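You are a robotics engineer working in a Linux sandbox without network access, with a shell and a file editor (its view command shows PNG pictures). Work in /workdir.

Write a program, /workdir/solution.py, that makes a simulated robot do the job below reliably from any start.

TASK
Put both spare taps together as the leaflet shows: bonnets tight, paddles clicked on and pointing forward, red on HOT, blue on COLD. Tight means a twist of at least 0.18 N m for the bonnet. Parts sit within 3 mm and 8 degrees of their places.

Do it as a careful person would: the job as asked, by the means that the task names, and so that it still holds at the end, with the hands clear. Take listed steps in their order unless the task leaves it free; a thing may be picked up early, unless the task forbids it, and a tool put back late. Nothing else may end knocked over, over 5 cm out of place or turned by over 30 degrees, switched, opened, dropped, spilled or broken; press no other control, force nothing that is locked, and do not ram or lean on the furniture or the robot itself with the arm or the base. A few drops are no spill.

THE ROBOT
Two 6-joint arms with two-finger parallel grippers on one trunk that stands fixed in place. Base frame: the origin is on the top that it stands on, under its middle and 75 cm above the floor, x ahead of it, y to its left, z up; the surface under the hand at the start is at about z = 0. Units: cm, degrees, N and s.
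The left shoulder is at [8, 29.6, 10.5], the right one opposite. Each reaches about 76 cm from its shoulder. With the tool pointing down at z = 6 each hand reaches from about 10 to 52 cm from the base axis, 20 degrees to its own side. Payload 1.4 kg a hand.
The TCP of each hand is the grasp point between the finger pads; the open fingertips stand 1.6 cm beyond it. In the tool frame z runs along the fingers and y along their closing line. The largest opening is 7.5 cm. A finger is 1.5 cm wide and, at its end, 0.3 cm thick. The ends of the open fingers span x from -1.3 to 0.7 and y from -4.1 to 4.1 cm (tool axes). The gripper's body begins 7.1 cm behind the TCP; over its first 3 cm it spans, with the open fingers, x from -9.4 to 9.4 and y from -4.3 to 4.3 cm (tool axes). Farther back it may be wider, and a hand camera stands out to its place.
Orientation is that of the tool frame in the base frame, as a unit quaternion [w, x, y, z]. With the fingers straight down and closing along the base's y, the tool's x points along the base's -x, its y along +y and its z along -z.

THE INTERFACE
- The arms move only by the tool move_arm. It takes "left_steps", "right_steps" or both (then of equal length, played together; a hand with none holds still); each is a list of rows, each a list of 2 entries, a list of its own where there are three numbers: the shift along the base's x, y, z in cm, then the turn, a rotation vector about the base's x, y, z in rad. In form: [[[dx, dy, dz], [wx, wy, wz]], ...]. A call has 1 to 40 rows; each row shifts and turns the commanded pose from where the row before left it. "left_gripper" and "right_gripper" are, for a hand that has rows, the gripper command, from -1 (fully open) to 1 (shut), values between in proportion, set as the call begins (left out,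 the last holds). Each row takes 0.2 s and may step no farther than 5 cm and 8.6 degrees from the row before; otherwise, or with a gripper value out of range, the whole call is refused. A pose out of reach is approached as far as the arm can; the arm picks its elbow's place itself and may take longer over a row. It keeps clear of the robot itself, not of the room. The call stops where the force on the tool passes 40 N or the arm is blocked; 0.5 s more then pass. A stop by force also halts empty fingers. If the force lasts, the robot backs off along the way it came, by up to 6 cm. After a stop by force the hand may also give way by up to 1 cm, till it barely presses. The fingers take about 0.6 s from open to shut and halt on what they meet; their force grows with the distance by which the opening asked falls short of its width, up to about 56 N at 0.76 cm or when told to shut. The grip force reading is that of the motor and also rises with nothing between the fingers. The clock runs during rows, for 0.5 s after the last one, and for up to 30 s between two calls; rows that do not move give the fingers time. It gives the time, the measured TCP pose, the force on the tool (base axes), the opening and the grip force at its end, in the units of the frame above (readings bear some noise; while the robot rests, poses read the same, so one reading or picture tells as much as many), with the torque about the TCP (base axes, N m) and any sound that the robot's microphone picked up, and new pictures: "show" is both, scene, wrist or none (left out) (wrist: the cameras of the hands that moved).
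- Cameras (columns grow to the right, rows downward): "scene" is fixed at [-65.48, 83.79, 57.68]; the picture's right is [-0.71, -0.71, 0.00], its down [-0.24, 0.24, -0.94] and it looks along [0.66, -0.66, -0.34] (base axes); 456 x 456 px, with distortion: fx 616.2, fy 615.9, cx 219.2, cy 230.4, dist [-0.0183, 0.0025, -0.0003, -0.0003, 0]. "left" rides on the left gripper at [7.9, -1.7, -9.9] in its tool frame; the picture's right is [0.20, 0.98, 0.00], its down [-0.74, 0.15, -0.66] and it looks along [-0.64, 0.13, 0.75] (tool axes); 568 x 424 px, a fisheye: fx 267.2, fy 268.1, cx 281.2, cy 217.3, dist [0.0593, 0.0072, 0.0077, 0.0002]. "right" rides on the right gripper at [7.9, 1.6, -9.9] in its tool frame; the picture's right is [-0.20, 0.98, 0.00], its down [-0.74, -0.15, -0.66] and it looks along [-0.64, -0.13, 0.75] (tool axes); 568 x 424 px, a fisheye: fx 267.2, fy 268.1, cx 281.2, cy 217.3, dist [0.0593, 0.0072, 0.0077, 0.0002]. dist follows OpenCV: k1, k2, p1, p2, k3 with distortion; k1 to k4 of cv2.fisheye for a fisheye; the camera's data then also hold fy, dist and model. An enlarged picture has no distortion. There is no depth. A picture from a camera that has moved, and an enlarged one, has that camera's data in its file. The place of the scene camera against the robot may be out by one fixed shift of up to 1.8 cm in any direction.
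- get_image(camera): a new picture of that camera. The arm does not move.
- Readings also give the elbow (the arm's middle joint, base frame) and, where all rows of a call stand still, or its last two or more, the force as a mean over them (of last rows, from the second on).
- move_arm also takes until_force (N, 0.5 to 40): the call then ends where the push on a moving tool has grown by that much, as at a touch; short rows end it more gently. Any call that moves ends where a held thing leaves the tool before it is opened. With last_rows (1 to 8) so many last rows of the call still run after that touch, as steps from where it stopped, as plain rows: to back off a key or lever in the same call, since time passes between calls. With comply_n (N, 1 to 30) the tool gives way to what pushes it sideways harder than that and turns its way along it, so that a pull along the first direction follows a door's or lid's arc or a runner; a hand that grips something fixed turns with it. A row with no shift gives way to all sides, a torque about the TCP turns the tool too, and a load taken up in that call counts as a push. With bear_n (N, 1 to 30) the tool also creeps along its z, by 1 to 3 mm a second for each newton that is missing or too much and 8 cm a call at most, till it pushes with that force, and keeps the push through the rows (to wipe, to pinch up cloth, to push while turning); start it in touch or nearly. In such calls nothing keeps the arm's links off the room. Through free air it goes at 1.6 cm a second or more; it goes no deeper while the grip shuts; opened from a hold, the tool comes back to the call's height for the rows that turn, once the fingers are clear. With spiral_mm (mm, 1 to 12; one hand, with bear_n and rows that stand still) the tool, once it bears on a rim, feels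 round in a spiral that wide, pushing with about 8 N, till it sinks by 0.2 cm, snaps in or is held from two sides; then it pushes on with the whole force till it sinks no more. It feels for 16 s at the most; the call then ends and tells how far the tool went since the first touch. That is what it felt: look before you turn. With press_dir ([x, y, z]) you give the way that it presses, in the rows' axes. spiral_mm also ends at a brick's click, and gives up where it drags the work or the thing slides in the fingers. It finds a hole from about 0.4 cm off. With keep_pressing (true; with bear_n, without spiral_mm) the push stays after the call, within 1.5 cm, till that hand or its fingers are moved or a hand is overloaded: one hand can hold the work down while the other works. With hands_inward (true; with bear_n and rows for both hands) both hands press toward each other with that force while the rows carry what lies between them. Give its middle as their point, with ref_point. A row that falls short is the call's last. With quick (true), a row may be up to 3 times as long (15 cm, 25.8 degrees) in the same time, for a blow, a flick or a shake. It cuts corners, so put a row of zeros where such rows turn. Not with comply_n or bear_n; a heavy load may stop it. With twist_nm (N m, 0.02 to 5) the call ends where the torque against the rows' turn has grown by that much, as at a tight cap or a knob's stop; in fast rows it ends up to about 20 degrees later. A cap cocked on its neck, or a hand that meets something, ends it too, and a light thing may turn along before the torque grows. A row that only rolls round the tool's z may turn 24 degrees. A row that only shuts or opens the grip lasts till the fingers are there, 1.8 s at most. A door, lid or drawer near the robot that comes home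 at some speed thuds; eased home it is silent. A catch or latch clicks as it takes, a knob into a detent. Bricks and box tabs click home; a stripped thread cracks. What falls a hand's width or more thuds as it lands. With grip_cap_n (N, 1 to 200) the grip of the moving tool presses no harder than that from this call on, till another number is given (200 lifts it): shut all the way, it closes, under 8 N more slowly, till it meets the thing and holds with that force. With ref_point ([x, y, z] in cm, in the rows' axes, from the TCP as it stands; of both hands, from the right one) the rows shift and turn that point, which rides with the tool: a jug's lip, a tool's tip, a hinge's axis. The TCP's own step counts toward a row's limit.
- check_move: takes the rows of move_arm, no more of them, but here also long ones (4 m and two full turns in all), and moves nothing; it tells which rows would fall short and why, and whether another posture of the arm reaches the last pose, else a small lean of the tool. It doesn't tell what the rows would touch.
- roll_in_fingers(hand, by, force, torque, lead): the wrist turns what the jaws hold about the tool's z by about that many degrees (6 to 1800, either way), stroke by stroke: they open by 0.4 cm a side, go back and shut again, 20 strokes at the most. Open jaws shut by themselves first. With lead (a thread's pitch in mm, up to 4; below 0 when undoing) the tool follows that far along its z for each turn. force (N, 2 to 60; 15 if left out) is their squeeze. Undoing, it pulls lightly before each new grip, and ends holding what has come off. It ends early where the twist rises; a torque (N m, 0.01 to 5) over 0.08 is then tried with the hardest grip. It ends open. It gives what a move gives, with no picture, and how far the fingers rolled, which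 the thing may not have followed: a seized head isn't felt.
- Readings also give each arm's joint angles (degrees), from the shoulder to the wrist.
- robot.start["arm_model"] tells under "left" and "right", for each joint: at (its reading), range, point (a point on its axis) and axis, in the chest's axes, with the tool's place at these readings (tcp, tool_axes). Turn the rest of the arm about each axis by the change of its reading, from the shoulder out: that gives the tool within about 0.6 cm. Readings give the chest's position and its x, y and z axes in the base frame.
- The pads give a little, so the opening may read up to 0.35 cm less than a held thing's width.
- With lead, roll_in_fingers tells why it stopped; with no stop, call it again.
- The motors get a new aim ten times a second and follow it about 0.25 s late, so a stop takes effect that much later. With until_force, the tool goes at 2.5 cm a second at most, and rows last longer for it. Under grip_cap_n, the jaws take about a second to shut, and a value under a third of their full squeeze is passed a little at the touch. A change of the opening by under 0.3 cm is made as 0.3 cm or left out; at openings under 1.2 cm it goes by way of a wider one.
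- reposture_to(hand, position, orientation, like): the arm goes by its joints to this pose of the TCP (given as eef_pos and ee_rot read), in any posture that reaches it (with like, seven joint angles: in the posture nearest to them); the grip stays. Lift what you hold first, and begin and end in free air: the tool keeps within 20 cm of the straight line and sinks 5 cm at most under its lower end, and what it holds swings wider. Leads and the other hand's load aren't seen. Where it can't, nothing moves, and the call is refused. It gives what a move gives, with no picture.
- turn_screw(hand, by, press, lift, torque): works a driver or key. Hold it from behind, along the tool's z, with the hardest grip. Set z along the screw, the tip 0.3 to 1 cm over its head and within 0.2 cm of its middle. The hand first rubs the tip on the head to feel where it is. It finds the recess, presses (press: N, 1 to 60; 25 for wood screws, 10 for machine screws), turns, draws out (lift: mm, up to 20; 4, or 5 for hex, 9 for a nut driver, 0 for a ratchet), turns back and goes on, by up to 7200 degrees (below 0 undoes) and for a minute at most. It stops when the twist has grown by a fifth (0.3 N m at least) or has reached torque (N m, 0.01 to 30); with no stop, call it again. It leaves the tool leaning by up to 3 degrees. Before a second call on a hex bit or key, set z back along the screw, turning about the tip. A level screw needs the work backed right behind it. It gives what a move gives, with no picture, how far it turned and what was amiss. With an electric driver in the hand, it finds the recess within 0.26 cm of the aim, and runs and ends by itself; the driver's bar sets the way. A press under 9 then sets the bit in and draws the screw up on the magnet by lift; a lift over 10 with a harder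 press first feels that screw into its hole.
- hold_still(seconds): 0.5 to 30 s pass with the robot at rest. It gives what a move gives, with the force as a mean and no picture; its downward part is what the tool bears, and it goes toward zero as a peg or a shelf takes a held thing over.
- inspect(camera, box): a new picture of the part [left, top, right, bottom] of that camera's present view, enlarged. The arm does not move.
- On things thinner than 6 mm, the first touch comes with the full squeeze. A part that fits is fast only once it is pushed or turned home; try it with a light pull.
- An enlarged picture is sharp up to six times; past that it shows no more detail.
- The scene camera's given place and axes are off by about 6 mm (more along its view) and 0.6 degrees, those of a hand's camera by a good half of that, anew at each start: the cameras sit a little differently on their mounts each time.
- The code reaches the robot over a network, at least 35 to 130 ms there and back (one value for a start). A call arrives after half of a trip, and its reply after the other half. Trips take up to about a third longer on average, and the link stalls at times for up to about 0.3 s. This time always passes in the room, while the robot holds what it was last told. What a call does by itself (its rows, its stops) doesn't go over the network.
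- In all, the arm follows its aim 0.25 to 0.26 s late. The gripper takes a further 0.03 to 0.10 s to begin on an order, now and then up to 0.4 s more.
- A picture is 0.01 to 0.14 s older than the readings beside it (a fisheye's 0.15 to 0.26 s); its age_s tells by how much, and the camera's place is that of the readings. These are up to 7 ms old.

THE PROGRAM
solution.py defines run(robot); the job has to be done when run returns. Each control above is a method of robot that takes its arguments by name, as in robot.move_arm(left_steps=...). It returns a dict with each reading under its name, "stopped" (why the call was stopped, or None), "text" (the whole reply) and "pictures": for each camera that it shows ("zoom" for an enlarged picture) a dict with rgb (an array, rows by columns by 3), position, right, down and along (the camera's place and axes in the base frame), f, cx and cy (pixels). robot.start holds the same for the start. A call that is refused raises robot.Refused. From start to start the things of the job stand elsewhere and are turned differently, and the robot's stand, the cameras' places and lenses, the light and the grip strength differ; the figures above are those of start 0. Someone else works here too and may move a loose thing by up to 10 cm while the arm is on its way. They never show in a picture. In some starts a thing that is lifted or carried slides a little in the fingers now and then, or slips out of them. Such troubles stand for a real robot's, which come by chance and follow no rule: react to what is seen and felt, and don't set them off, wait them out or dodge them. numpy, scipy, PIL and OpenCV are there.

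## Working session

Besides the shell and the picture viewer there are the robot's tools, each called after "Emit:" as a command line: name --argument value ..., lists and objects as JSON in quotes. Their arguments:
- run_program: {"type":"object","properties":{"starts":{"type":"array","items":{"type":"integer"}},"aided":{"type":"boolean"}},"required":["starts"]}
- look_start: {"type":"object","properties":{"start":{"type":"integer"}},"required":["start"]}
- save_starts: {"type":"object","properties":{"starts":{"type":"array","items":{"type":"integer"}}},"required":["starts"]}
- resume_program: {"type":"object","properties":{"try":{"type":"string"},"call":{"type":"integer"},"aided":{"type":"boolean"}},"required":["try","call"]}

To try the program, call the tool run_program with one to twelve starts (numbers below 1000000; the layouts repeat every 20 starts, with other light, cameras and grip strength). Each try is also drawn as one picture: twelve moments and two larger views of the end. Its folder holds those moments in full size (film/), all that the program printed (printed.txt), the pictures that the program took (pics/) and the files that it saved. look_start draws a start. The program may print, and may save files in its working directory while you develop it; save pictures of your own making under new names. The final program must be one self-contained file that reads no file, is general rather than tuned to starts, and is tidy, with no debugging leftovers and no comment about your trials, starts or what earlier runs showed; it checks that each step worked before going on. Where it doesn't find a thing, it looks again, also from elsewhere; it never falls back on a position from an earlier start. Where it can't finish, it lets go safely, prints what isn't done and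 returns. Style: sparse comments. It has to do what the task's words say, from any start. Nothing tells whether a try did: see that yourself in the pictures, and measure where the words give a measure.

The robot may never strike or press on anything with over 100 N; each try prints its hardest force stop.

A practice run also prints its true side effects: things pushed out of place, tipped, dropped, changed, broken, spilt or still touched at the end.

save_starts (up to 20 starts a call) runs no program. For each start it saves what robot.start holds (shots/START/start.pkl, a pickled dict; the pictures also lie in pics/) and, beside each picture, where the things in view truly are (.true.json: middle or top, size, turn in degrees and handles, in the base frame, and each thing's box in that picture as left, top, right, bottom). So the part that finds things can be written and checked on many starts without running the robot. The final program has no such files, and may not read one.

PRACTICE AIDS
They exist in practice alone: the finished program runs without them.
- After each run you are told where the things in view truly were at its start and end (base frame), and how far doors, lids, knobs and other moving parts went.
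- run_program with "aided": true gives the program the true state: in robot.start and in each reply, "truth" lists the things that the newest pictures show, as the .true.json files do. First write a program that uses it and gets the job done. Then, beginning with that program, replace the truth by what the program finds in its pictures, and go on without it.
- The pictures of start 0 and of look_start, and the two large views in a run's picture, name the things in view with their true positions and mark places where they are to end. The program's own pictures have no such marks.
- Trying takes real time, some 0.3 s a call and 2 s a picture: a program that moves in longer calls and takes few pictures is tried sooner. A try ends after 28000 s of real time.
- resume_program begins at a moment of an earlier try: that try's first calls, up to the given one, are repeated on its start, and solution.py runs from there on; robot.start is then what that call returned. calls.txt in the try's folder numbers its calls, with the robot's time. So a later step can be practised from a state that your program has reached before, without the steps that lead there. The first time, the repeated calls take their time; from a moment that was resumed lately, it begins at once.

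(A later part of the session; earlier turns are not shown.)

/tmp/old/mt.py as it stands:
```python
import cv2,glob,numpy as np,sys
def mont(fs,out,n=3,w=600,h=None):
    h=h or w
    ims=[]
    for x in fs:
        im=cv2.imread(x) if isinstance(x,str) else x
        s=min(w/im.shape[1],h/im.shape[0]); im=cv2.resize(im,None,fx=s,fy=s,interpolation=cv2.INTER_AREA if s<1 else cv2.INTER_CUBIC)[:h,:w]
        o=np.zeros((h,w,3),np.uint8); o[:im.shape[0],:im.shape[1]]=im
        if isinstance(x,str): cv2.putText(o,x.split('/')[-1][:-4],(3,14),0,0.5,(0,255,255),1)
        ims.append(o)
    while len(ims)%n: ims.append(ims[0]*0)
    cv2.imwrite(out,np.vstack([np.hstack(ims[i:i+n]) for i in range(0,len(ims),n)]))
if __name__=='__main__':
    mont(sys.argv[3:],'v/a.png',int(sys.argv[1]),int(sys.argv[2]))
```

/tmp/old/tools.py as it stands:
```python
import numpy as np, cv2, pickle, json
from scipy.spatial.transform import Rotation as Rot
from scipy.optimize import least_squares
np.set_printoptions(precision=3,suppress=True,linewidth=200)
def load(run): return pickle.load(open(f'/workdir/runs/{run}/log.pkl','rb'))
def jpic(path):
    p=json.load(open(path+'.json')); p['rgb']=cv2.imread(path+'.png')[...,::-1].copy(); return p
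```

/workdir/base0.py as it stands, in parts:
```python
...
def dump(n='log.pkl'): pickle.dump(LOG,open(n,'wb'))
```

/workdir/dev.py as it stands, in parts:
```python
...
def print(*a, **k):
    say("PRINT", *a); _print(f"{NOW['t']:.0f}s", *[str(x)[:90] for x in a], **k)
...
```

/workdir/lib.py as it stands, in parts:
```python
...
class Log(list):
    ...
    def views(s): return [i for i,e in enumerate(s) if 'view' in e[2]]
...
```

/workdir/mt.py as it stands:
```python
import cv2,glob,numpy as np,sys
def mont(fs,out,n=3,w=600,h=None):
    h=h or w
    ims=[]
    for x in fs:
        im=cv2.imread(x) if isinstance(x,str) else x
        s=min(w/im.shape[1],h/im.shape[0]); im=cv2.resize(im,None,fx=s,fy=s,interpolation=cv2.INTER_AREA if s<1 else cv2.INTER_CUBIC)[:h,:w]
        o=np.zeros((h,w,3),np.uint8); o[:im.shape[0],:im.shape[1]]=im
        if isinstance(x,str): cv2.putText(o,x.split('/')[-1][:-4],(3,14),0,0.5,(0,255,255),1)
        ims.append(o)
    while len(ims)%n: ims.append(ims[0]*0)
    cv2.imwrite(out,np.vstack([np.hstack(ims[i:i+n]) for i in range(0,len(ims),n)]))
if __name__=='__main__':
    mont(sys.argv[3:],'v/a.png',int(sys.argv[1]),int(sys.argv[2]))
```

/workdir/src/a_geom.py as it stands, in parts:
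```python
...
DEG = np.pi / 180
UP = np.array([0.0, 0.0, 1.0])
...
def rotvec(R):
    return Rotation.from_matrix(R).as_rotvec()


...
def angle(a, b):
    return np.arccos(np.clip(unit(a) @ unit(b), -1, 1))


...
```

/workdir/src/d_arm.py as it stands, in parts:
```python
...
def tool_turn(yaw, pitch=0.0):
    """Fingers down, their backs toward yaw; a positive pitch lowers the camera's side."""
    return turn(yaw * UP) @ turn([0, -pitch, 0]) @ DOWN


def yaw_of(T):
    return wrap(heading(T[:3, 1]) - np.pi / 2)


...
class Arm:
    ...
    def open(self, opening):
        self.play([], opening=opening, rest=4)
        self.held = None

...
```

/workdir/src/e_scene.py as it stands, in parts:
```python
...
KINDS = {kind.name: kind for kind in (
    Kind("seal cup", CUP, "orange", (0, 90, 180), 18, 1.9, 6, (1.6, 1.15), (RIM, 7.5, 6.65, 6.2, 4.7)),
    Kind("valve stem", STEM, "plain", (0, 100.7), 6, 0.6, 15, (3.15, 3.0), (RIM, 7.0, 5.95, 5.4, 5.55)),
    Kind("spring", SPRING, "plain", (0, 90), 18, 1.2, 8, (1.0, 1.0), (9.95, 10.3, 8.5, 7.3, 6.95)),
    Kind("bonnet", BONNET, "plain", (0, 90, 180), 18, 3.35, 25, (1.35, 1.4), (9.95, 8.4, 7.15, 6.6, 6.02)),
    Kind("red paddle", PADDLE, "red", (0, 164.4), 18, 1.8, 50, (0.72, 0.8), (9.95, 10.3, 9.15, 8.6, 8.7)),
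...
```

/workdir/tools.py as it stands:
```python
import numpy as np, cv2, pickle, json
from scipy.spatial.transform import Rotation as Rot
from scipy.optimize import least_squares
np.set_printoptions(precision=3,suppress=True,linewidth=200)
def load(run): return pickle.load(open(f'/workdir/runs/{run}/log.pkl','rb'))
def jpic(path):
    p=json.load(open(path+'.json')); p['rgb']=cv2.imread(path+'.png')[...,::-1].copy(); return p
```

View /workdir/v/a.png

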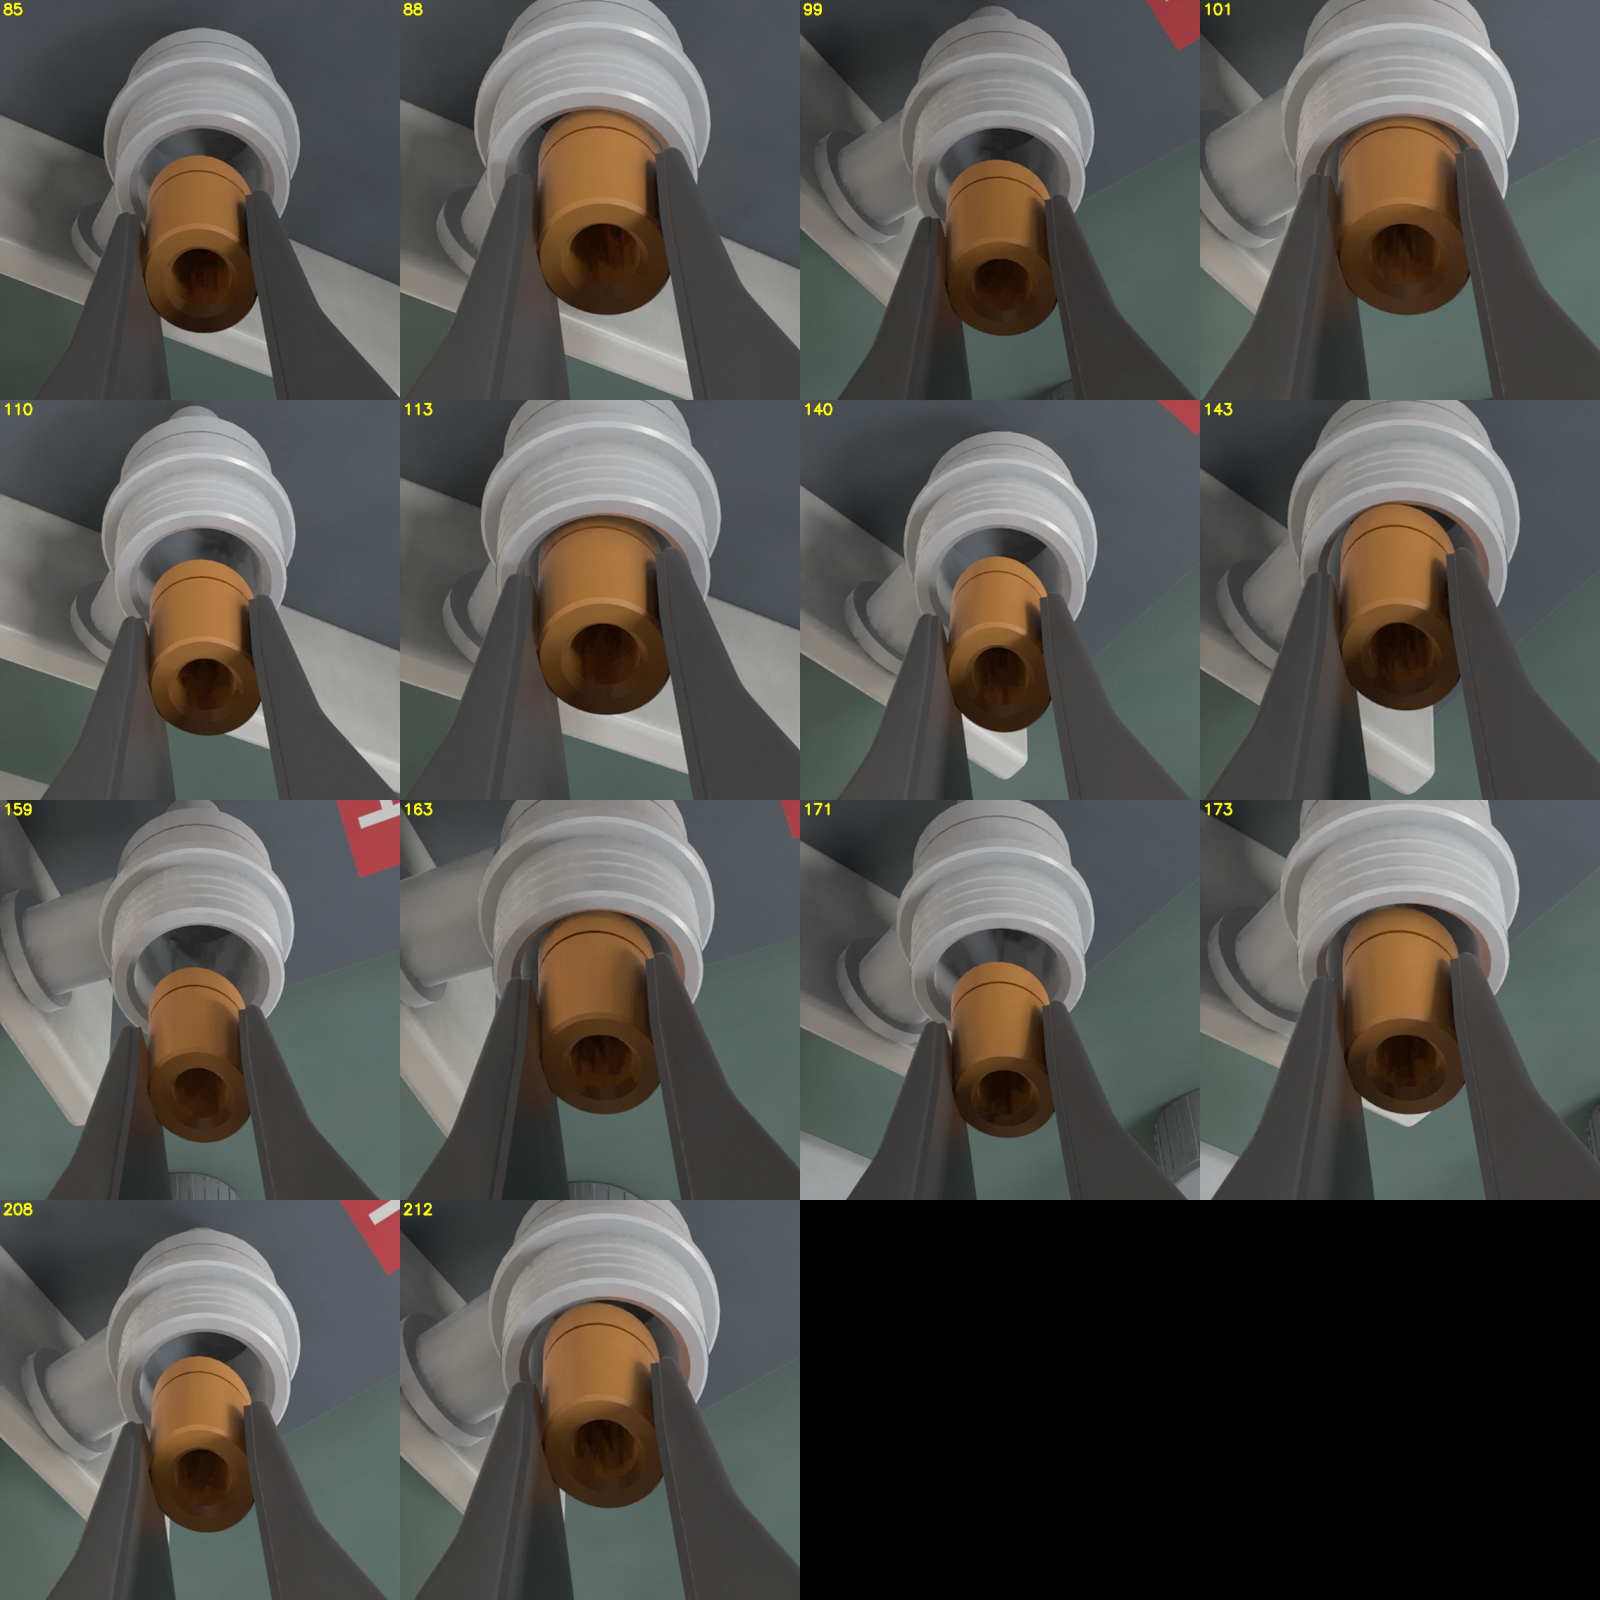

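```bash
cd /workdir && sed -n 60,170p src/b_shapes.py && grep -n "def find_held" -A45 src/f_find.py && grep -n "def find_tap" -A22 src/f_find.py
```

```text
        super().__init__(edges, walls, solids)
        self.lining, self.radius, self.mouths = np.vstack(lining), radius, mouths

    def edges(self, eye):
        sight = eye - self.lining[:, :3]
        exits = self.lining[:, :3] + sight * ((np.clip(eye[2], *self.mouths) - self.lining[:, 2]) / sight[:, 2])[:, None]
        return np.vstack([super().edges(eye), self.lining[norm(exits[:, :2]) < self.radius]])


class Coil(Hollow):
    """Wire wound about z, which shows as a texture."""
    wiry, blur = True, 1.0

    def __init__(self, outer, inner, length):
        turns = np.linspace(0.1, length - 0.08, 8)
        edges = [ring(outer, z, 0.12, ANY if z in turns[[0, -1]] else TEXTURE) for z in turns]
        edges += [ring(inner + 0.04, z) for z in (0.02, length)]
        lining = [ring(inner, z, 0.12, TEXTURE) for z in turns]
        super().__init__(edges, [(outer, turns[0], turns[-1])], [], lining, inner - 0.03, (0, length))


class Squeezed(Shape):
    """A soft shape, narrowed along its y."""

    def __init__(self, shape, share):
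        self.shape, self.scale = shape, np.array([1, min(share, 1), 1])

    def edges(self, eye):
        found = self.shape.edges(eye / self.scale)
        return np.c_[found[:, :3] * self.scale, unit(found[:, 3:6] * self.scale), found[:, 6]]


class Landmarks(Shape):
    """The board's outline and some marks on it, sampled evenly as seen from the eye."""

    def edges(self, eye):
        outline = BOARD.copy()
        outline[((eye - outline[:, :3]) * np.cross(UP, outline[:, 3:6])).sum(1) > 0, 2] = 0.05
        found = np.vstack([outline, self.fixed])
        sight = found[:, :3] - eye
        span = MARK_STEP * norm(np.cross(found[:, 3:6], unit(sight))) / norm(sight)
        found = found[np.diff(np.floor(np.cumsum(span) / 0.022), prepend=0) > 0]
        return found[~hidden(found[:, :3], eye, self.solids, -0.025)]


def round_shape(rings, walls):
    return Shape([ring(*r) for r in rings], walls)


BOARD_TOP, PLATE_TOP = 0.5, 1.6
RIM = 7.12
TAPS = {"HOT": np.array([-0.215, 5.0, 0]), "COLD": np.array([-0.215, -5.0, 0])}
HOLDER_SOLIDS = [box(-5, 5, -10, 10, 0, PLATE_TOP - 0.08), box(2.9, 3.8, -8.5, 8.5, 0, 5.85)] + [
    solid for x, y, _ in TAPS.values()
    for solid in (cylinder(1.35, 4.2, RIM, x, y), cylinder(1.65, 5.75, 6.05, x, y),
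                  cylinder(0.55, 2.6, 4.2, x, y), box(x, 3, y - 0.7, y + 0.7, 4.2, 5.6))]
TAP_WALL = [solid for a in np.arange(12) * np.pi / 6 for solid in placed(pose(turn(a * UP)), [box(1.05, 1.3, -0.35, 0.35, 4.2, 7.05)])]
MARK_STEP = 0.2
LABELS = np.vstack([rectangle(-4.595, -2.765, 2.19, 7.795, PLATE_TOP, MARK_STEP, RED),
                    rectangle(-4.595, -2.765, -7.795, -2.19, PLATE_TOP, MARK_STEP, BLUE)])
BOARD = rectangle(-12.445, 12.47, 28.915, -28.915, 0.4, MARK_STEP, LIGHT)
TAG = rectangle(-12.075, -10.85, -6.0, 6.0, BOARD_TOP, MARK_STEP, LIGHT)

FINGER = np.array([(0.70, 0.30, 1.35), (0.74, 0.757, -1.31), (0.78, 2.22, -4.85),
                   (0.65, 0.0, 1.45), (-0.58, -0.035, 1.26), (-4.31, 0.15, -3.06)])
FINGER_PARTS = [
    [(0.66, 0, 1.55), (0.68, 0.28, 1.55), (-0.56, 0, 1.55), (-0.56, 0.28, 1.55),
     (0.74, 0.03, -1.3), (0.74, 0.76, -1.3), (-2.85, 0.08, -1.3), (-2.85, 0.6, -1.3)],
    [(0.74, 0.03, -1.3), (0.74, 0.76, -1.3), (-2.85, 0.08, -1.3), (-2.85, 0.6, -1.3),
     (0.78, 0.2, -4.85), (0.78, 2.22, -4.85), (-6.2, 0.2, -4.85), (-6.2, 1.2, -4.85)],
    [(0.8, 0.2, -4.85), (0.8, 2.3, -4.85), (-6.2, 0.2, -4.0), (-9.4, 0.2, -4.85), (-9.4, 0.8, -4.85),
     (0.8, 0.2, -7.1), (0.8, 2.3, -7.1), (-9.4, 0.2, -6), (-9.4, 0.8, -6)]]
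FINGER_SOLIDS = {s: [hull(np.array(p) * [1, s, 1]) for p in FINGER_PARTS] for s in (1, -1)}
PALM = box(-9.4, 1.1, -4.5, 4.5, -10, -5.8)


def hand_solids(opening):
    return [PALM] + [solid for s in (1, -1) for solid in placed(pose(p=(0, s * opening / 2, 0)), FINGER_SOLIDS[s])]


def finger_outline(opening):
    """The outline of the open fingers as the hand's own camera sees it."""
    found = []
    for s in (1, -1):
        tip, kink, root, pad, heel, back = (FINGER + [0, opening / 2, 0]) * [1, s, 1]
        for corners in ((tip, kink, root), (back, heel, pad)):
            found.append(chain(corners[::s], 0.12, LIGHT))
        found.append(line(*[pad + [0, s * 0.02, 0], pad + [0, s * 0.08, 0]][::s], 4, LIGHT))
    return Shape(found)


def paddle_shape():
    top = np.array([(0.6, -0.6, 1.38), (2.6, -1.7, 1.0), (4.99, -1.385, 0.43),
                    (4.99, 1.385, 0.43), (2.6, 1.7, 1.0), (0.6, 0.6, 1.38)])
    low = top - 0.37 * UP
    edges = [ring(0.9, 0.108), ring(0.9, 1.5), ring(0.8, 1.6), chain(top, 0.14), chain(low, 0.14), chain(top[[1, 4]], 0.2)]
    return Shape(edges, [(0.9, 0.108, 1.5)], [hull(np.vstack([top[i], low[i]])) for i in ([0, 1, 4, 5], [1, 2, 3, 4])])


CUP = Hollow([ring(0.75, 0), ring(0.953, 0.2), ring(0.953, 0.62, 0.06, TEXTURE), ring(0.953, 1.95), ring(0.903, 2), ring(0.62, 2)],
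             [(0.953, 0.2, 1.95)], [cylinder(0.75, 0, 0.3), cylinder(0.903, 1.8, 2)], [ring(0.5, 1.88)], 0.62, (-99, 2))
STEM = round_shape([(0.85, 1.17), (0.85, 1.42), (0.3, 4.29), (0.2, 4.395), (0.46, 0.1)],
                   [(0.85, 1.17, 1.42), (0.3, 1.42, 4.29), (0.46, 0.1, 1.17)])
SPRING = Coil(0.595, 0.46, 1.42)
BONNET = round_shape([(1.38, 0.04), (1.69, 0.02), (1.695, 2.55), (1.645, 2.61), (0.373, 2.575),
                      (0.373, 2.575, 0.06, TEXTURE), (1.69, 2.28, 0.1, TEXTURE)], [(1.69, 0.02, 2.55)])
PADDLE = paddle_shape()
TAP = round_shape([(0.993, 7.0), (1.116, RIM), (1.299, RIM), (1.351, 7.07), (1.548, 5.926), (1.601, 5.876),
                   (1.601, 5.675), (1.349, 4.234)], [(1.351, 5.926, 7.0), (1.601, 5.675, 5.876), (1.349, 4.234, 5.675)])
SOCKET = round_shape([(1.0, 0.0), (1.0, 0.82), (0.5, 0.82)], [(1.0, 0.0, 0.82)])
PEG = round_shape([(0.3, 0.0), (0.3, 0.6)], [(0.3, 0.0, 0.6)])
155:def find_held(view, arm, lifted, blocks=()):
156-    """Measures how the part sits in the fingers. Tells whether it was seen.
157-
158-    Closing on it may have moved it on the level; once lifted, it may have slid down or swung.
159-    Its size in the picture tells its distance, except for the spring's.
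160-    """
161-    tool, kind = arm.pose, arm.held.kind
162-    shape = Squeezed(CUP, (arm.opening + 0.04) / kind.width) if kind.shape is CUP else kind.shape
163-    pivot, before = pose(tool_turn(yaw_of(tool)), apply(tool, (0, 0, 1.15))), tool @ arm.held.T
164-    doubt = [0.15, 0.02, 0.15] if not shape.wiry else [0.015, 0.02, 0.1] if lifted else [0.15, 0.02, 0.015]
165-    tilt = np.array([0.5, 0.3 if shape.wiry else 2 if lifted else 0.7, 1 if kind.round else 5]) * DEG
166-
167-    def score(T, blur=shape.blur):
168-        return view.support(shape, T, blocks, blur)
169-
170-    def fitted(T, reaches):
171-        return fit([view], shape, T, carried(inv(T) @ pivot, [*doubt, *tilt]), reaches, blocks)[0]
172-
173-    found = [before if lifted and shape.wiry else fitted(before, (7, 5, 4, 3))]
174-    if shape.wiry or not lifted or score(found[0]) < arm.held.score - 0.06:
175-        shifts = np.outer(np.arange(-1.2, 1.21, 0.075), UP) if lifted else np.outer(np.arange(-0.45, 0.46, 0.075), pivot[:3, 0])
176-        swings = np.array([0, 4, -4, 9, -9, 15, -15, 22, -22, 30, -30, 39, -39] if lifted else [0]) * DEG
177-        ways = [(shifted(about(pivot, [0, swing, 0]) @ before, shift), 0.08 * norm(shift) + 0.3 * abs(swing))
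178-                for shift in shifts for swing in swings]
179-        ways.sort(key=lambda way: way[1] - score(way[0], shape.blur if shape.wiry else 3.0))
180-        found += [fitted(T, (7, 5, 4, 3)) for T, _ in ways[:1]] if shape.wiry else [
181-            fitted(fitted(T, (14, 10, 7)), (5, 4, 3)) for T, _ in ways[:3]]
182-    T = max(found, key=lambda T: score(T) + 0.04 * (lifted and T is found[0]))
183-    if score(T) < 0.8 * kind.least:
184-        return False
185-    arm.held.T, arm.held.score = inv(tool) @ T, score(T)
186-    return True
187-
188-
189-def find_tap(view, scene, name, tap, blocks):
190-    """The pose of a tap's foot, from a close view of its body or, once that is on, of its bonnet; or None."""
191-    fitted = scene.fitted[name]
192-    shape, height = (BONNET, KINDS["bonnet"].seat) if KINDS["bonnet"] in fitted else (TAP, 0.0)
193-    blocks = blocks + [s for kind in fitted if kind.shape is not shape for s in placed(shifted(tap, kind.seat * UP), kind.shape.solids)]
194-    T = slid(view, shape, shifted(tap, height * UP), (0, 0, 6.5 - height), 0.6, blocks)[0]
195-    T = fit([view], shape, T, [0.5, 0.5, 0.07, 0.003, 0.003, 0.001], (8, 6, 4, 3, 3), blocks)[0]
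196-    if view.support(shape, T, blocks, 1.5) < 0.45:
197-        return None
198-    return pose(tap[:3, :3], apply(T, (0, 0, 6.5 - height)) - 6.5 * UP)
199-
200-
189:def find_tap(view, scene, name, tap, blocks):
190-    """The pose of a tap's foot, from a close view of its body or, once that is on, of its bonnet; or None."""
191-    fitted = scene.fitted[name]
192-    shape, height = (BONNET, KINDS["bonnet"].seat) if KINDS["bonnet"] in fitted else (TAP, 0.0)
193-    blocks = blocks + [s for kind in fitted if kind.shape is not shape for s in placed(shifted(tap, kind.seat * UP), kind.shape.solids)]
194-    T = slid(view, shape, shifted(tap, height * UP), (0, 0, 6.5 - height), 0.6, blocks)[0]
195-    T = fit([view], shape, T, [0.5, 0.5, 0.07, 0.003, 0.003, 0.001], (8, 6, 4, 3, 3), blocks)[0]
196-    if view.support(shape, T, blocks, 1.5) < 0.45:
197-        return None
198-    return pose(tap[:3, :3], apply(T, (0, 0, 6.5 - height)) - 6.5 * UP)
199-
200-
201-def find_bonnet(view, name, tap):
202-    """The pose of a tap's foot and the height of its bonnet, wherever that is on the thread."""
203-    blocks, tries = placed(shifted(tap, KINDS["valve stem"].seat * UP), STEM.solids), []
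204-    for z in np.arange(5.94, 7.0, 0.08):
205-        both = Shape([moved(pose(p=z * UP), BONNET.fixed), TAP.fixed], [(1.69, z, z + 2.55), *TAP.walls])
206-        T = slid(view, both, shifted(tap, -tap[2, 3] * UP), 7 * UP, 0.5, blocks)[0]
207-        T = fit([view], both, T, [0.2, 0.2, 0.03, 0.001, 0.001, 0.001], (6, 4, 3), blocks)[0]
208-        tries.append((view.support(both, T, blocks, 1.5), z, T))
209-    support, z, T = max(tries, key=lambda found: found[0])
210-    if support < 0.45:
211-        raise Trouble(f"the {name} bonnet is not to be seen")
```

```bash
cd /workdir && sed -n 1,100p src/e_scene.py
```

```text
# ---------------------------------------------------------------- the scene

def skin(walls):
    """Points all over round walls."""
    return np.vstack([ring(r, z, 0.3)[:, :3] for r, z0, z1 in walls for z in np.linspace(z0, z1, int((z1 - z0) / 0.6) + 2)])


class Kind:
    """A sort of thing. leans are those of its axis in the ways that it can rest; it rights itself from topple.

    The fingers hold it, width apart and with force, at the first of grips when it stands and at the second when it lies.
    Going onto a tap, its foot passes the height entry, halts at aim for the last looks, is safe to let go below
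    guided, is lowered to release, and ends at seat.
    """

    def __init__(self, name, shape, tint, leans=(0,), topple=18, width=0.0, force=0, grips=(0, 0), heights=(0,) * 5):
        self.name, self.shape, self.tint = name, shape, tint
        self.leans, self.topple = np.array(leans) * DEG, topple * DEG
        self.width, self.force, self.grips = width, force, grips
        self.entry, self.aim, self.guided, self.release, self.seat = heights
        self.round, self.firm = shape is not PADDLE, shape not in (CUP, SPRING)
        edges = shape.fixed[:, :3]
        self.height = edges[:, 2].max()
        self.middle = (edges.min(0) + edges.max(0)) / 2
        self.radius = norm(edges - self.middle).max()
        self.skin = np.vstack([skin(shape.walls), edges[::3], (0, 0, 0)])
        self.least = 0.26 if shape.wiry else 0.55
        self.gape = max(2.2, width + 1.1)

    def resting(self, R, point):
        """Its pose, turned by R, with its middle over a point and its lowest spot at that point's height."""
        return pose(R, point - np.r_[(R @ self.middle)[:2], (self.skin @ R[2]).min()])

    def settled(self, R, point):
        """Its pose once it has tipped from R into the nearest way to rest."""
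        lean = angle(R[:, 2], UP)
        tip = self.leans[np.abs(self.leans - lean).argmin()] - lean
        return self.resting(turn(tip * unit(np.cross(UP, R[:, 2]))) @ R, point)

    def postures(self, lean):
        span = 15 if self.round and np.sin(lean) < 0.1 else 180 if self.shape.wiry else 360
        return [turn(yaw * DEG * UP) @ turn([0, lean, 0]) for yaw in range(0, span, 15)]


KINDS = {kind.name: kind for kind in (
    Kind("seal cup", CUP, "orange", (0, 90, 180), 18, 1.9, 6, (1.6, 1.15), (RIM, 7.5, 6.65, 6.2, 4.7)),
    Kind("valve stem", STEM, "plain", (0, 100.7), 6, 0.6, 15, (3.15, 3.0), (RIM, 7.0, 5.95, 5.4, 5.55)),
    Kind("spring", SPRING, "plain", (0, 90), 18, 1.2, 8, (1.0, 1.0), (9.95, 10.3, 8.5, 7.3, 6.95)),
    Kind("bonnet", BONNET, "plain", (0, 90, 180), 18, 3.35, 25, (1.35, 1.4), (9.95, 8.4, 7.15, 6.6, 6.02)),
    Kind("red paddle", PADDLE, "red", (0, 164.4), 18, 1.8, 50, (0.72, 0.8), (9.95, 10.3, 9.15, 8.6, 8.7)),
    Kind("blue paddle", PADDLE, "blue", (0, 164.4), 18, 1.8, 50, (0.72, 0.8), (9.95, 10.3, 9.15, 8.6, 8.7)))}
STUDS = [(kind, pose(p=(-7.47, s * y, BOARD_TOP))) for s in (1, -1)
         for kind, y in ((Kind("socket", SOCKET, "green"), 19.45), (Kind("peg", PEG, "green"), 24.95))]


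class Thing:
    """score is how well its edges met a picture's on average; evidence also counts how many did, trust all sightings."""

    def __init__(self, kind, T, score=1.0, evidence=0.0):
        self.kind, self.T, self.score, self.evidence = kind, T, score, evidence
        self.trust, self.misses = evidence, 0

    @property
    def middle(self):
        return apply(self.T, self.kind.middle)

    @property
    def solids(self):
        return placed(self.T, self.kind.shape.solids)

    def same(self, other):
        return self.kind is other.kind and norm(self.middle - other.middle) < 0.8 + self.kind.radius / 2


def strongest(things):
    return max(filter(None, things), key=lambda thing: thing.evidence, default=None)


HOLDER_SKIN = np.vstack(
    [rectangle(-5, 5, -10, 10, z, 0.5, ANY)[:, :3] for z in (1.0, PLATE_TOP)]
    + [rectangle(2.9, 3.8, -8.5, 8.5, z, 0.5, ANY)[:, :3] for z in np.linspace(2.5, 5.85, 5)]
    + [at + np.vstack([skin([(1.35, 4.2, RIM), (1.65, 5.75, 6.05), (0.55, 2.6, 4.2)]),
                       rectangle(1.3, 3, -0.7, 0.7, 5.6, 0.4, ANY)[:, :3]]) for at in TAPS.values()])
BOARD_SKIN = rectangle(-12.5, 12.5, -28.95, 28.95, BOARD_TOP, 0.35, ANY)[:, :3]
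CAMERA = np.array([(7.9 - 0.65 * a + 0.76 * b, y, -9.95 + 0.76 * a + 0.65 * b)
                   for a in (1.0, -2.6) for b in (1.4, -1.4) for y in (3.3, -3.3)])
STALK = np.array(list(itertools.product((-7.5, 0), (-2.9, 2.9), (-10, -15))))
PALM_CORNERS = np.array(list(itertools.product((-9.4, 1.1), (-4.5, 4.5), (-10, -4.85))))
BODY = [PALM, hull(CAMERA), hull(np.vstack([STALK, CAMERA[4:]]))]
# What the arms keep off, in the board's axes: the leaning leaflet, the dispenser, its paddles, the wall.
KEEP_OFF = [hull([(x, y, z) for y in (-99, 99) for z in (0, 60) for x in (13.3 + 0.45 * z, 99)]),
            box(14.7, 99, 19.5, 99, -9, 99), box(12.5, 99, 28.5, 47.5, 17.5, 99), box(-99, 99, -99, -62, -9, 99)]
HOVER, LOW_HOVER = 4.5, 3.0


@functools.cache
def finger_sweep(narrow, wide):
    return [hull(np.vstack([(np.array(p) + [0, o / 2, 0]) * [1, s, 1] for o in (narrow, wide)]))
            for p in FINGER_PARTS for s in (1, -1)]
```

```bash
cd /workdir && for s in 280 281 282 284 286 288 291 292 293 294 296 299; do echo "== $s"; awk '/insist fit/{c=($0~/seal cup/)} c' runs/027_start$s/trace.txt | awk '/ insert /{ins=1} / choose /{ins=0} ins' | grep -E "  tap .*part \[|lower left|PRINT|on_tap|held .*mid" | awk '/lower left/{print prev; print; n=1; next} n==1{print; n=0; next} /PRINT/{print} /  tap /{prev=$0}' | sed -E 's/^\[[^]]*\] *//; s/moved \[[^]]*\] part/part/; s/held [0-9]+ //' | tr -s ' ' | paste -sd' ' | sed 's/ tap /\n tap /g' | cut -c1-260; done
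```

```text
== 280
tap 71 HOT part [-0.25 0.49 73.84] lean [ 0.06 -0.13] lower left 0.43 z 9.26 F [-1.2, 0.3, -0.3] True 0.72 open 1.44 mid [ 0.15 -0.03 1.45] moved [ 0.51 -0.07 -1.23] [-0.24 -3.75 -0.48] PRINT the seal cup did not go onto the HOT tap; trying again
 tap 81 HOT part [ 0.49 -0.03 75.4 ] lean [-0.43 -0.23] lower left -0.16 z 8.70 F [1.2, -0.5, 0.0] True 0.72 open 1.44 mid [ 0.14 -0.02 1.45] moved [ 1. -0.06 -1.03] [ 0.05 1.23 -0.23]
 tap 105 COLD part [ 0.07 -0.27 75.36] lean [0.07 0.1 ] lower left -0.01 z 8.93 F [-0.2, 1.3, 0.9] True 0.71 open 1.60 mid [-0.01 -0.01 1.81] moved [-0.28 -0.07 0.38] [-0.03 -0.33 0.04]
== 281
tap 71 HOT part [ 0.19 0.18 75.09] lean [-0.05 0.17] lower left 0.16 z 9.01 F [0.6, -0.6, 0.4] True 0.70 open 1.55 mid [-0. -0.01 1.58] moved [ 0.5 -0.03 -0.56] [-0.18 1.48 0.08]
 tap 105 COLD part [ 0.22 0.08 75.09] lean [-0.09 0.05] lower left 0.01 z 8.88 F [0.7, 0.1, 0.8] True 0.62 open 1.58 mid [0.02 0. 1.61] moved [ 0.18 0.07 -0.34] [-0.27 6.85 -0.25]
== 282
tap 69 COLD part [-0.33 0.69 75.3 ] lean [-0.23 -0.11] lower left 0.11 z 8.99 F [-0.4, 0.4, 0.9] True 0.65 open 1.50 mid [ 0.01 -0.01 1.65] moved [ 0.21 -0.01 -0.16] [0.08 0.34 0.1 ]
 tap 95 HOT part [-0.53 -0.61 74.67] lean [0. 0.2] lower left 0.07 z 8.89 F [-1.9, -1.4, 0.4] True 0.59 open 1.47 mid [0.2 0.02 1.55] moved [ 0.6 0.12 -0.76] [0.03 0.62 0.1 ]
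== 284
tap 72 COLD part [ 0.06 0.08 74.2 ] lean [-0.03 0. ] lower left 0.10 z 8.92 F [1.0, 0.8, 0.6] True 0.76 open 1.55 mid [0.13 0. 1.46] moved [ 0.45 0.06 -0.49] [0.04 0.49 0.03]
 tap 100 HOT part [-2.13 -0.74 73.68] lean [0.48 0.19] lower left -0.03 z 8.79 F [1.4, 1.7, 0.4] True 0.62 open 1.57 mid [-0.08 0. 1.56] moved [ 0.11 0.01 -0.12] [0.06 0.17 0.08]
== 286
tap 72 COLD part [ 0. 0.18 75.1 ] lean [ 0.1 -0.15] lower left 0.30 z 9.20 F [-1.0, -0.5, -0.6] True 0.71 open 1.57 mid [ 0.1 -0. 1.63] moved [ 0.45 -0.02 -0.69] [ 0.33 12.59 -0.14] PRINT the seal cup did not go onto the COLD tap; trying again
 tap 83 COLD part [-0.1 -0.33 74.82] lean [-0.05 -0.1 ] lower left 0.05 z 8.98 F [0.0, 0.4, -0.1] True 0.62 open 1.57 mid [ 0.1 -0. 1.63] moved [-0.13 0.01 -0. ] [ 0.05 -0.21 -0.03]
 tap 111 HOT part [ 0.71 0.1 75.06] lean [-0.28 -0.03] lower left 0.48 z 9.52 F [-0.4, -1.0, 0.4] True 0.69 open 1.53 mid [0.22 0.01 1.8 ] moved [ 1.1 -0.23 -0.85] [ 2.22 11.23 0.12] PRINT the seal cup did not go onto the HOT tap; trying again
 tap 121 HOT part [-0.09 -0.16 76.28] lean [-0.16 -0.4 ] lower left 0.04 z 8.96 F [-0.2, 0.4, 1.6] True 0.60 open 1.51 mid [0.31 0.02 1.69] moved [ 0.38 0.03 -0.36] [0.22 0.34 0.33]
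== 288
tap 64 COLD part [ 0.74 -0.03 74.28] lean [-0.09 0.12] lower left 0.13 z 9.06 F [0.5, 1.0, 1.2] True 0.75 open 1.57 mid [-0.18 -0.01 1.76] moved [-0.15 -0.03 0.16] [ 0.04 -0.19 0.02]
 tap 93 HOT part [-0.09 0.55 75.41] lean [ 0.01 -0.29] lower left 0.56 z 9.40 F [-0.7, -1.0, 0.4] True 0.72 open 1.45 mid [0.03 0.01 1.57] moved [ 0.87 0.21 -0.96] [-1.46 8.84 -0.11] PRINT the seal cup did not go onto the HOT tap; trying again
 tap 110 HOT part [ 0.1 0.85 74.3 ] lean [-0.11 0.05] lower left 0.14 z 9.05 F [0.6, 0.5, 1.2] True 0.70 open 1.45 mid [0.06 0.01 1.54] moved [ 0.3 -0.01 -0.31] [ 0.09 4.81 -0.69]
== 291
tap 73 COLD part [-0.2 -0.51 75.11] lean [-0.13 0.15] lower left 0.13 z 8.98 F [-0.9, 0.4, 0.2] True 0.70 open 1.48 mid [-0.12 -0.01 1.67] moved [ 0.33 -0.06 0.08] [-0.04 8.33 0.46]
 tap 109 HOT part [ 0.05 -0.79 74.33] lean [0.32 0.23] lower left 0.52 z 9.56 F [-1.1, 0.8, -1.6] True 0.84 open 1.58 mid [ 0.3 -0.02 1.61] moved [ 2.85 -0.02 -2.76] [-0.16 31.77 -0.03] PRINT the seal cup did not go onto the HOT tap; trying again
 tap 109 HOT part [ 0.05 -0.79 74.33] lean [0.32 0.23] lower left 0.17 z 3.05 F [0.7, 0.3, 0.3] True 0.82 open 1.40 mid [ 0.15 -0.02 1.55] moved [-0.16 0.01 0.3 ] [ 0.09 0.04 -0.18]
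 tap 139 HOT part [ 0.19 0.14 75.83] lean [-0.05 0.12] lower left 0.15 z 8.97 F [-0.2, -0.4, 0.1] True 0.78 open 1.40 mid [ 0.21 -0.03 1.45] moved [ 0.43 -0.12 -0.68] [ 0.17 -0.85 -0.24]
== 292
tap 72 COLD part [ 0.12 -0.29 74.91] lean [-0.13 0.04] lower left 0.10 z 8.92 F [-1.2, -0.8, -0.1] True 0.84 open 1.56 mid [0.18 0. 1.48] moved [ 0.5 0.03 -0.48] [0.08 0.53 0.13]
 tap 105 HOT part [-0.2 -0.7 74.3] lean [0.11 0.17] lower left 0.15 z 8.97 F [0.2, 0.7, 1.1] True 0.76 open 1.50 mid [ 0.12 -0.01 1.49] moved [ 0.57 0.06 -0.65] [0.09 0.57 0.02]
== 293
tap 67 COLD part [ 0.06 -0.27 75.07] lean [ 0.28 -0.06] lower left -0.05 z 8.78 F [-0.4, 0.4, 0.5] True 0.65 open 1.58 mid [-0.07 -0.01 1.68] moved [-0.13 0. 0.06] [ 0.02 -0.22 0. ]
 tap 93 HOT part [-0.12 -0.06 74. ] lean [-0.04 -0.01] lower left 0.02 z 8.86 F [0.9, -0.8, -0.6] True 0.78 open 1.44 mid [ 0.11 -0. 1.29] moved [ 1.03 -0.14 -1.16] [-0.01 0.81 -0.1 ]
== 294
tap 94 HOT part [-0.46 -0.3 75.17] lean [0.53 0.33] lower left 0.20 z 9.04 F [0.4, -0.8, 0.2] True 0.69 open 1.56 mid [-0.02 0. 1.61] moved [ 0.33 0.06 -0.37] [ 0.01 1.73 -0.07]
 tap 127 COLD part [-0.27 -0.11 74.18] lean [ 0.13 -0.13] lower left 0.54 z 9.40 F [0.5, -0.4, -0.4] True 0.73 open 1.44 mid [0.06 0.02 1.56] moved [ 0.15 0.21 -1.11] [-0.77 -4.95 -0.51] PRINT the seal cup did not go onto the COLD tap; trying again
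 tap 137 COLD part [-0.36 -0.04 74.33] lean [0.22 0.01] lower left 0.03 z 8.91 F [0.0, 0.3, 0.0] True 0.72 open 1.44 mid [0.07 0.02 1.55] moved [ 0.6 0.08 -0.55] [-0.03 0.92 0.1 ]
== 296
tap 68 HOT part [-0.51 -0.14 75.09] lean [ 0.01 -0.01] lower left 0.22 z 9.04 F [-0.1, 0.9, 1.0] True 0.75 open 1.53 mid [ 0.03 -0.01 1.49] moved [-0.13 0. -0.11] [-0. -1.69 -0.04]
 tap 92 COLD part [ 0.17 -0.22 75.38] lean [0.05 0.01] lower left -0.03 z 8.85 F [0.2, 0.0, 0.0] True 0.69 open 1.58 mid [ 0.07 -0. 1.7 ] moved [ 0.18 0.04 -0.25] [0.02 0.16 0.02]
== 299
PRINT stopped in row 6 (right hand): the held thing left the tool; trying again
 tap 89 COLD part [ 0.04 -0.5 75.42] lean [0.16 0.18] lower left 0.07 z 8.89 F [0.2, 0.4, 0.2] True 0.67 open 1.54 mid [ 0.02 -0. 1.56] moved [ 0.08 0. -0.08] [ 0.04 -0.13 0.1 ]
 tap 113 HOT part [ 0.42 0.41 74.5 ] lean [ 0.15 -0.01] lower left 0.61 z 9.49 F [-0.5, -1.9, -0.8] True 0.63 open 1.27 mid [0.18 0.01 1.33] moved [ 2.46 0.06 -2.96] [0.33 9.34 0.43] PRINT the seal cup did not go onto the HOT tap; trying again
 tap 129 HOT part [-0.07 -0.48 74.72] lean [ 0.07 -0.09] lower left 0.27 z 9.18 F [-0.2, -0.5, -0.2] True 0.75 open 1.44 mid [0.08 0.01 1.45] moved [ 0.7 0.17 -0.85] [-0.77 5.66 -0.09] PRINT the seal cup did not go onto the HOT tap; trying again
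 tap 140 HOT part [-0.11 -0.13 72.84] lean [-0.52 -0.21] lower left 0.61 z 9.54 F [-1.2, -0.4, -0.6] True 0.77 open 1.44 mid [0.1 0.01 1.65] moved [-0.4 0.07 -0.6 ] [-0. -5.14 -0.14] PRINT the seal cup did not go onto the HOT tap; trying again
 tap 140 HOT part [-0.11 -0.13 72.84] lean [-0.52 -0.21] lower left 0.27 z 3.27 F [0.4, -0.3, 1.7] True 0.74 open 1.56 mid [ 0.04 -0.01 1.62] moved [ 0.01 0.01 -0.08] [-0.08 -0.01 0.22]
 tap 169 HOT part [-0.36 -0. 73.39] lean [0.09 0.05] lower left 0.09 z 8.91 F [0.2, 0.8, 0.6] True 0.69 open 1.56 mid [0.08 0. 1.57] moved [ 0.38 0.08 -0.45] [-0.4 -1.62 -0.1 ]
```

```bash
cd /workdir && cat > t84.py <<'E'
from lib import *
import re
np.set_printoptions(precision=2,suppress=True,linewidth=200)
rows=[]
for d in sorted(glob.glob('/workdir/runs/0[23]?_*')):
    if d[-12:-9]<'021': continue
    try: L=Log(d)
    except Exception as e: continue
    vs=L.views()
    for a,b in zip(vs,vs[1:]):
        m,n=L[a][2]['view'],L[b][2]['view']
        if not(m['held'] and m['held'][0]==sys.argv[1] and n['held']): continue
        dm=dict(m['drawn']); dn=dict(n['drawn']); k=sys.argv[1]
        if 'tap' not in dm or 'tap' in dn or k not in dm or k not in dn: continue
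        if not any('until_force' in L[i][1] for i in range(a,b) if L[i][0]=='move_arm'): continue
        tap=dm['tap']; R=tool_turn(yaw_of(m['tool']))
        o1=(dm[k][:3,3]-tap[:3,3])@R*10
        pred=n['tool']@n['held'][1]
        o2=(pred[:3,3]-tap[:3,3])@R*10
        o3=(dn[k][:3,3]-tap[:3,3])@R*10
        tilt=rotvec(dn[k][:3,:3]@pred[:3,:3].T)@R/DEG
        ok=-o3[2]<KINDS[k].guided*10 and (not dn or angle(dn[k][:3,2],UP)<9*DEG)
        rows.append((d[-12:],a,b,o1,o2,o3,tilt,ok,m['opening'],n['opening']))
pickle.dump(rows,open('/tmp/rows.pkl','wb'))
A=np.array([np.r_[r[3][:2],r[4][:2],r[5],r[6][:2],r[7],r[8],r[9]] for r in rows])
print(len(A),'ok',A[:,9].mean())
print('o1x o1y o2x o2y o3x o3y z tiltx tilty ok open open')
for sel,t in ((A[:,9]==1,'ok'),(A[:,9]==0,'fail')): print(t,A[sel].mean(0),'\n  sd',A[sel].std(0))
for r,a in sorted(zip(rows,A),key=lambda p:p[1][2]):
    if not r[7]: print(r[0],r[1],a)
for lo,hi in ((-9,-.8),(-.8,-.4),(-.4,0),(0,.4),(.4,.8),(.8,9)):
    s=(A[:,2]>lo)&(A[:,2]<=hi); t=(A[:,3]>lo)&(A[:,3]<=hi); u=(A[:,0]>lo)&(A[:,0]<=hi); print(lo,hi,'x',s.sum(),A[s,9].mean().round(2),A[s,8].mean().round(1),' y',t.sum(),A[t,9].mean().round(2),' x1',u.sum(),A[u,9].mean().round(2))
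E
sed -i '2i import sys' t84.py; timeout 550 python3 t84.py "seal cup" 2>&1 | grep -v Warn
```

```text
109 ok 0.5045871559633027
o1x o1y o2x o2y o3x o3y z tiltx tilty ok open open
ok [  0.09  -0.01  -0.02  -0.11   0.49  -0.1  -64.25   0.03   1.43   1.     1.53   1.53] 
  sd [0.44 0.35 0.49 0.36 0.75 0.36 1.45 0.2  2.95 0.   0.06 0.06]
fail [ -0.21  -0.05   0.05   0.07   0.84   0.08 -68.02   0.01   3.09   0.     1.52   1.51] 
  sd [0.52 0.49 0.63 0.47 1.46 0.49 1.05 0.51 5.5  0.   0.07 0.07]
027_start286 72 [ -0.11   0.14  -1.2    0.21   1.43   0.13 -65.95   0.36  12.59   0.     1.57   1.57]
027_start286 111 [ -0.55  -0.46  -0.99  -0.29   2.05  -0.87 -67.83   2.24  11.21   0.     1.53   1.53]
023_start228 106 [ -0.01  -0.12  -0.88  -1.08  -1.04  -1.17 -67.71   0.11  -0.05   0.     1.4    1.4 ]
024_start252 96 [ -0.47  -0.24  -0.84  -0.37  -0.84  -0.36 -67.54   0.16  -0.26   0.     1.57   1.57]
025_start267 101 [ -1.2    0.18  -0.8   -0.29   1.13  -0.23 -67.3   -0.34   7.89   0.     1.57   1.57]
024_start258 276 [  0.14   0.18  -0.72  -0.29  -0.79  -0.24 -67.29  -0.02   0.     0.     1.49   1.49]
024_start258 110 [ -0.16   0.52  -0.7    0.02  -0.82   0.04 -66.74  -0.03  -0.     0.     1.56   1.56]
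025_start270 80 [ -1.04   0.46  -0.68  -0.23   1.8    0.03 -67.8   -1.07  10.01   0.     1.47   1.47]
025_start272 87 [ -0.72  -0.57  -0.66  -0.31   1.68  -0.3  -67.65   0.65   9.7    0.     1.58   1.58]
024_start235 188 [  0.61  -0.04  -0.64   0.92  -0.79   0.88 -67.34   0.14  -0.14   0.     1.55   1.55]
027_start288 93 [ -0.38   0.41  -0.62  -0.44   1.79   0.01 -68.68  -1.48   8.84   0.     1.45   1.45]
024_start241 107 [ -1.62   0.09  -0.36  -0.18   0.64  -0.19 -68.36   0.     4.06   0.     1.56   1.56]
023_start230 69 [ -0.     0.09  -0.35  -0.37  -0.4   -0.34 -68.08  -0.07   0.03   0.     1.44   1.44]
024_start242 69 [  0.86   0.02  -0.34   0.83   0.65   1.   -67.85  -0.59   4.12   0.     1.48   1.48]
023_start228 198 [  0.51  -0.09  -0.33   1.    -0.43   0.95 -67.91   0.07  -0.09   0.     1.46   1.46]
023_start229 91 [ -0.11   0.53  -0.32  -0.47  -0.39  -0.49 -67.29   0.08  -0.12   0.     1.63   1.63]
023_start237 129 [  0.07   0.18  -0.29  -0.07   0.94  -0.18 -68.65   0.36   5.55   0.     1.56   1.56]
024_start252 67 [  0.35  -0.08  -0.27   0.24  -0.34   0.22 -68.27   0.04  -0.06   0.     1.61   1.61]
023_start237 104 [ -0.14  -0.13  -0.25  -0.27  -0.16  -0.22 -67.69  -0.1   -0.24   0.     1.52   1.52]
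024_start242 145 [ -0.89  -1.68  -0.22  -0.11   1.31  -0.21 -68.78   0.21   4.21   0.     1.6    1.41]
024_start235 118 [ -0.1   -0.23  -0.21   0.44  -0.22   0.47 -67.81   0.04  -0.51   0.     1.46   1.46]
024_start240 364 [  0.53   0.25  -0.21   0.37   0.24   0.4  -68.17  -0.38   4.83   0.     1.57   1.57]
027_start299 129 [  0.49  -0.01  -0.13  -0.04   1.68   0.25 -68.01  -0.75   5.66   0.     1.44   1.44]
024_start258 179 [ -0.77  -0.33  -0.09   0.34   1.16   0.44 -68.11  -0.4    5.18   0.     1.44   1.46]
023_start233 65 [  0.22   0.36  -0.06   0.72  -0.01   0.66 -66.6    0.12   0.93   0.     1.56   1.56]
024_start235 79 [ -0.63   0.17  -0.03  -0.6    0.76  -0.65 -67.5    0.01   4.61   0.     1.6    1.6 ]
024_start239 65 [ -0.17  -0.25   0.01   0.54  -0.2    0.44 -67.12   0.1    0.1    0.     1.57   1.57]
023_start236 111 [ -0.53  -0.14   0.02  -0.34   0.11  -0.29 -66.7   -0.19   0.17   0.     1.54   1.54]
024_start241 374 [ -0.31   0.3    0.04  -0.09   0.04   0.04 -66.64  -0.27  -0.     0.     1.56   1.56]
023_start230 97 [ -0.37   0.14   0.05   0.26   1.66   0.22 -68.34   0.2    6.06   0.     1.58   1.57]
024_start242 184 [  0.11  -0.48   0.07   0.16   0.03   0.14 -66.84   0.05  -0.03   0.     1.6    1.6 ]
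023_start225 140 [ -0.55  -2.24   0.1    0.26   0.3    0.22 -67.87   0.1    0.09   0.     1.4    1.4 ]
023_start235 104 [  0.03  -0.34   0.11  -0.24   0.04  -0.29 -67.3    0.06  -0.03   0.     1.56   1.56]
023_start229 66 [  0.24   0.31   0.11   0.57   0.02   0.5  -67.1    0.06  -0.11   0.     1.44   1.44]
024_start240 66 [  0.25  -0.45   0.18  -0.36   1.55  -0.53 -68.28   1.22   6.05   0.     1.46   1.46]
023_start228 136 [ -0.31   0.46   0.19   0.4    0.14   0.36 -67.4    0.07   0.23   0.     1.57   1.57]
023_start225 106 [  0.12  -0.04   0.27  -0.19   0.27  -0.1  -66.59  -0.14   0.06   0.     1.52   1.52]
027_start291 109 [ -0.61  -0.5    0.28  -0.24   8.39  -0.26 -71.48   0.06  31.77   0.     1.58   1.58]
025_start272 70 [  0.26   0.23   0.32   0.11   0.68   0.12 -66.63   0.15   0.25   0.     1.58   1.58]
024_start242 104 [ -0.57  -0.02   0.39  -0.45   1.34  -0.52 -68.38   0.34   2.71   0.     1.41   1.41]
023_start236 138 [ -0.63  -0.06   0.46   0.43   1.41   0.32 -68.95   0.3    5.24   0.     1.57   1.57]
023_start236 76 [ -0.54   0.25   0.49  -0.47   1.48  -0.33 -68.2   -0.23   4.45   0.     1.54   1.54]
023_start237 70 [ -0.73   0.4    0.53  -0.02   1.43  -0.05 -68.31   0.23   4.55   0.     1.64   1.64]
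023_start225 71 [ -0.     0.04   0.66  -0.32   0.9   -0.25 -67.98  -0.02   1.17   0.     1.56   1.56]
027_start299 140 [  0.17   0.     0.7   -0.28  -0.44  -0.22 -69.55   0.04  -5.14   0.     1.44   1.44]
027_start299 113 [ -0.58  -0.06   0.73   0.8    4.81   0.78 -71.22   0.42   9.33   0.     1.59   1.27]
023_start228 69 [ -0.56   0.89   0.88  -0.42   1.23  -0.4  -68.75  -0.24   1.75   0.     1.4    1.4 ]
024_start235 153 [ -1.09   0.12   0.9    0.06   2.14  -0.04 -68.84   0.4    4.75   0.     1.46   1.46]
024_start258 142 [  0.74   0.04   0.96   0.51   1.19   0.55 -68.16  -0.09   0.19   0.     1.46   1.46]
025_start272 103 [ -0.02  -0.62   1.06   0.88   1.56   0.95 -68.59  -0.39   2.94   0.     1.58   1.58]
027_start280 71 [  0.52   0.16   1.09   0.8    0.94   0.76 -68.32  -0.25  -3.75   0.     1.4    1.44]
027_start294 127 [  0.28  -0.08   1.21   0.49   0.48   0.83 -68.55  -0.83  -4.95   0.     1.44   1.44]
023_start228 171 [ -0.65   0.08   1.26   0.7    1.29   0.62 -69.77   0.03   0.54   0.     1.46   1.46]
023_start228 187 [ -0.87  -0.64   1.66   0.72   1.66   0.7  -70.2    0.01   0.77   0.     1.46   1.46]
-9 -0.8 x 9 0.56 6.2  y 2 0.5  x1 7 0.14
-0.8 -0.4 x 11 0.36 4.7  y 17 0.65  x1 21 0.29
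-0.4 0 x 32 0.53 1.6  y 41 0.49  x1 27 0.48
0 0.4 x 35 0.6 1.8  y 28 0.64  x1 36 0.67
0.4 0.8 x 13 0.54 1.8  y 16 0.31  x1 15 0.6
0.8 9 x 9 0.11 0.3  y 5 0.0  x1 3 0.67
```

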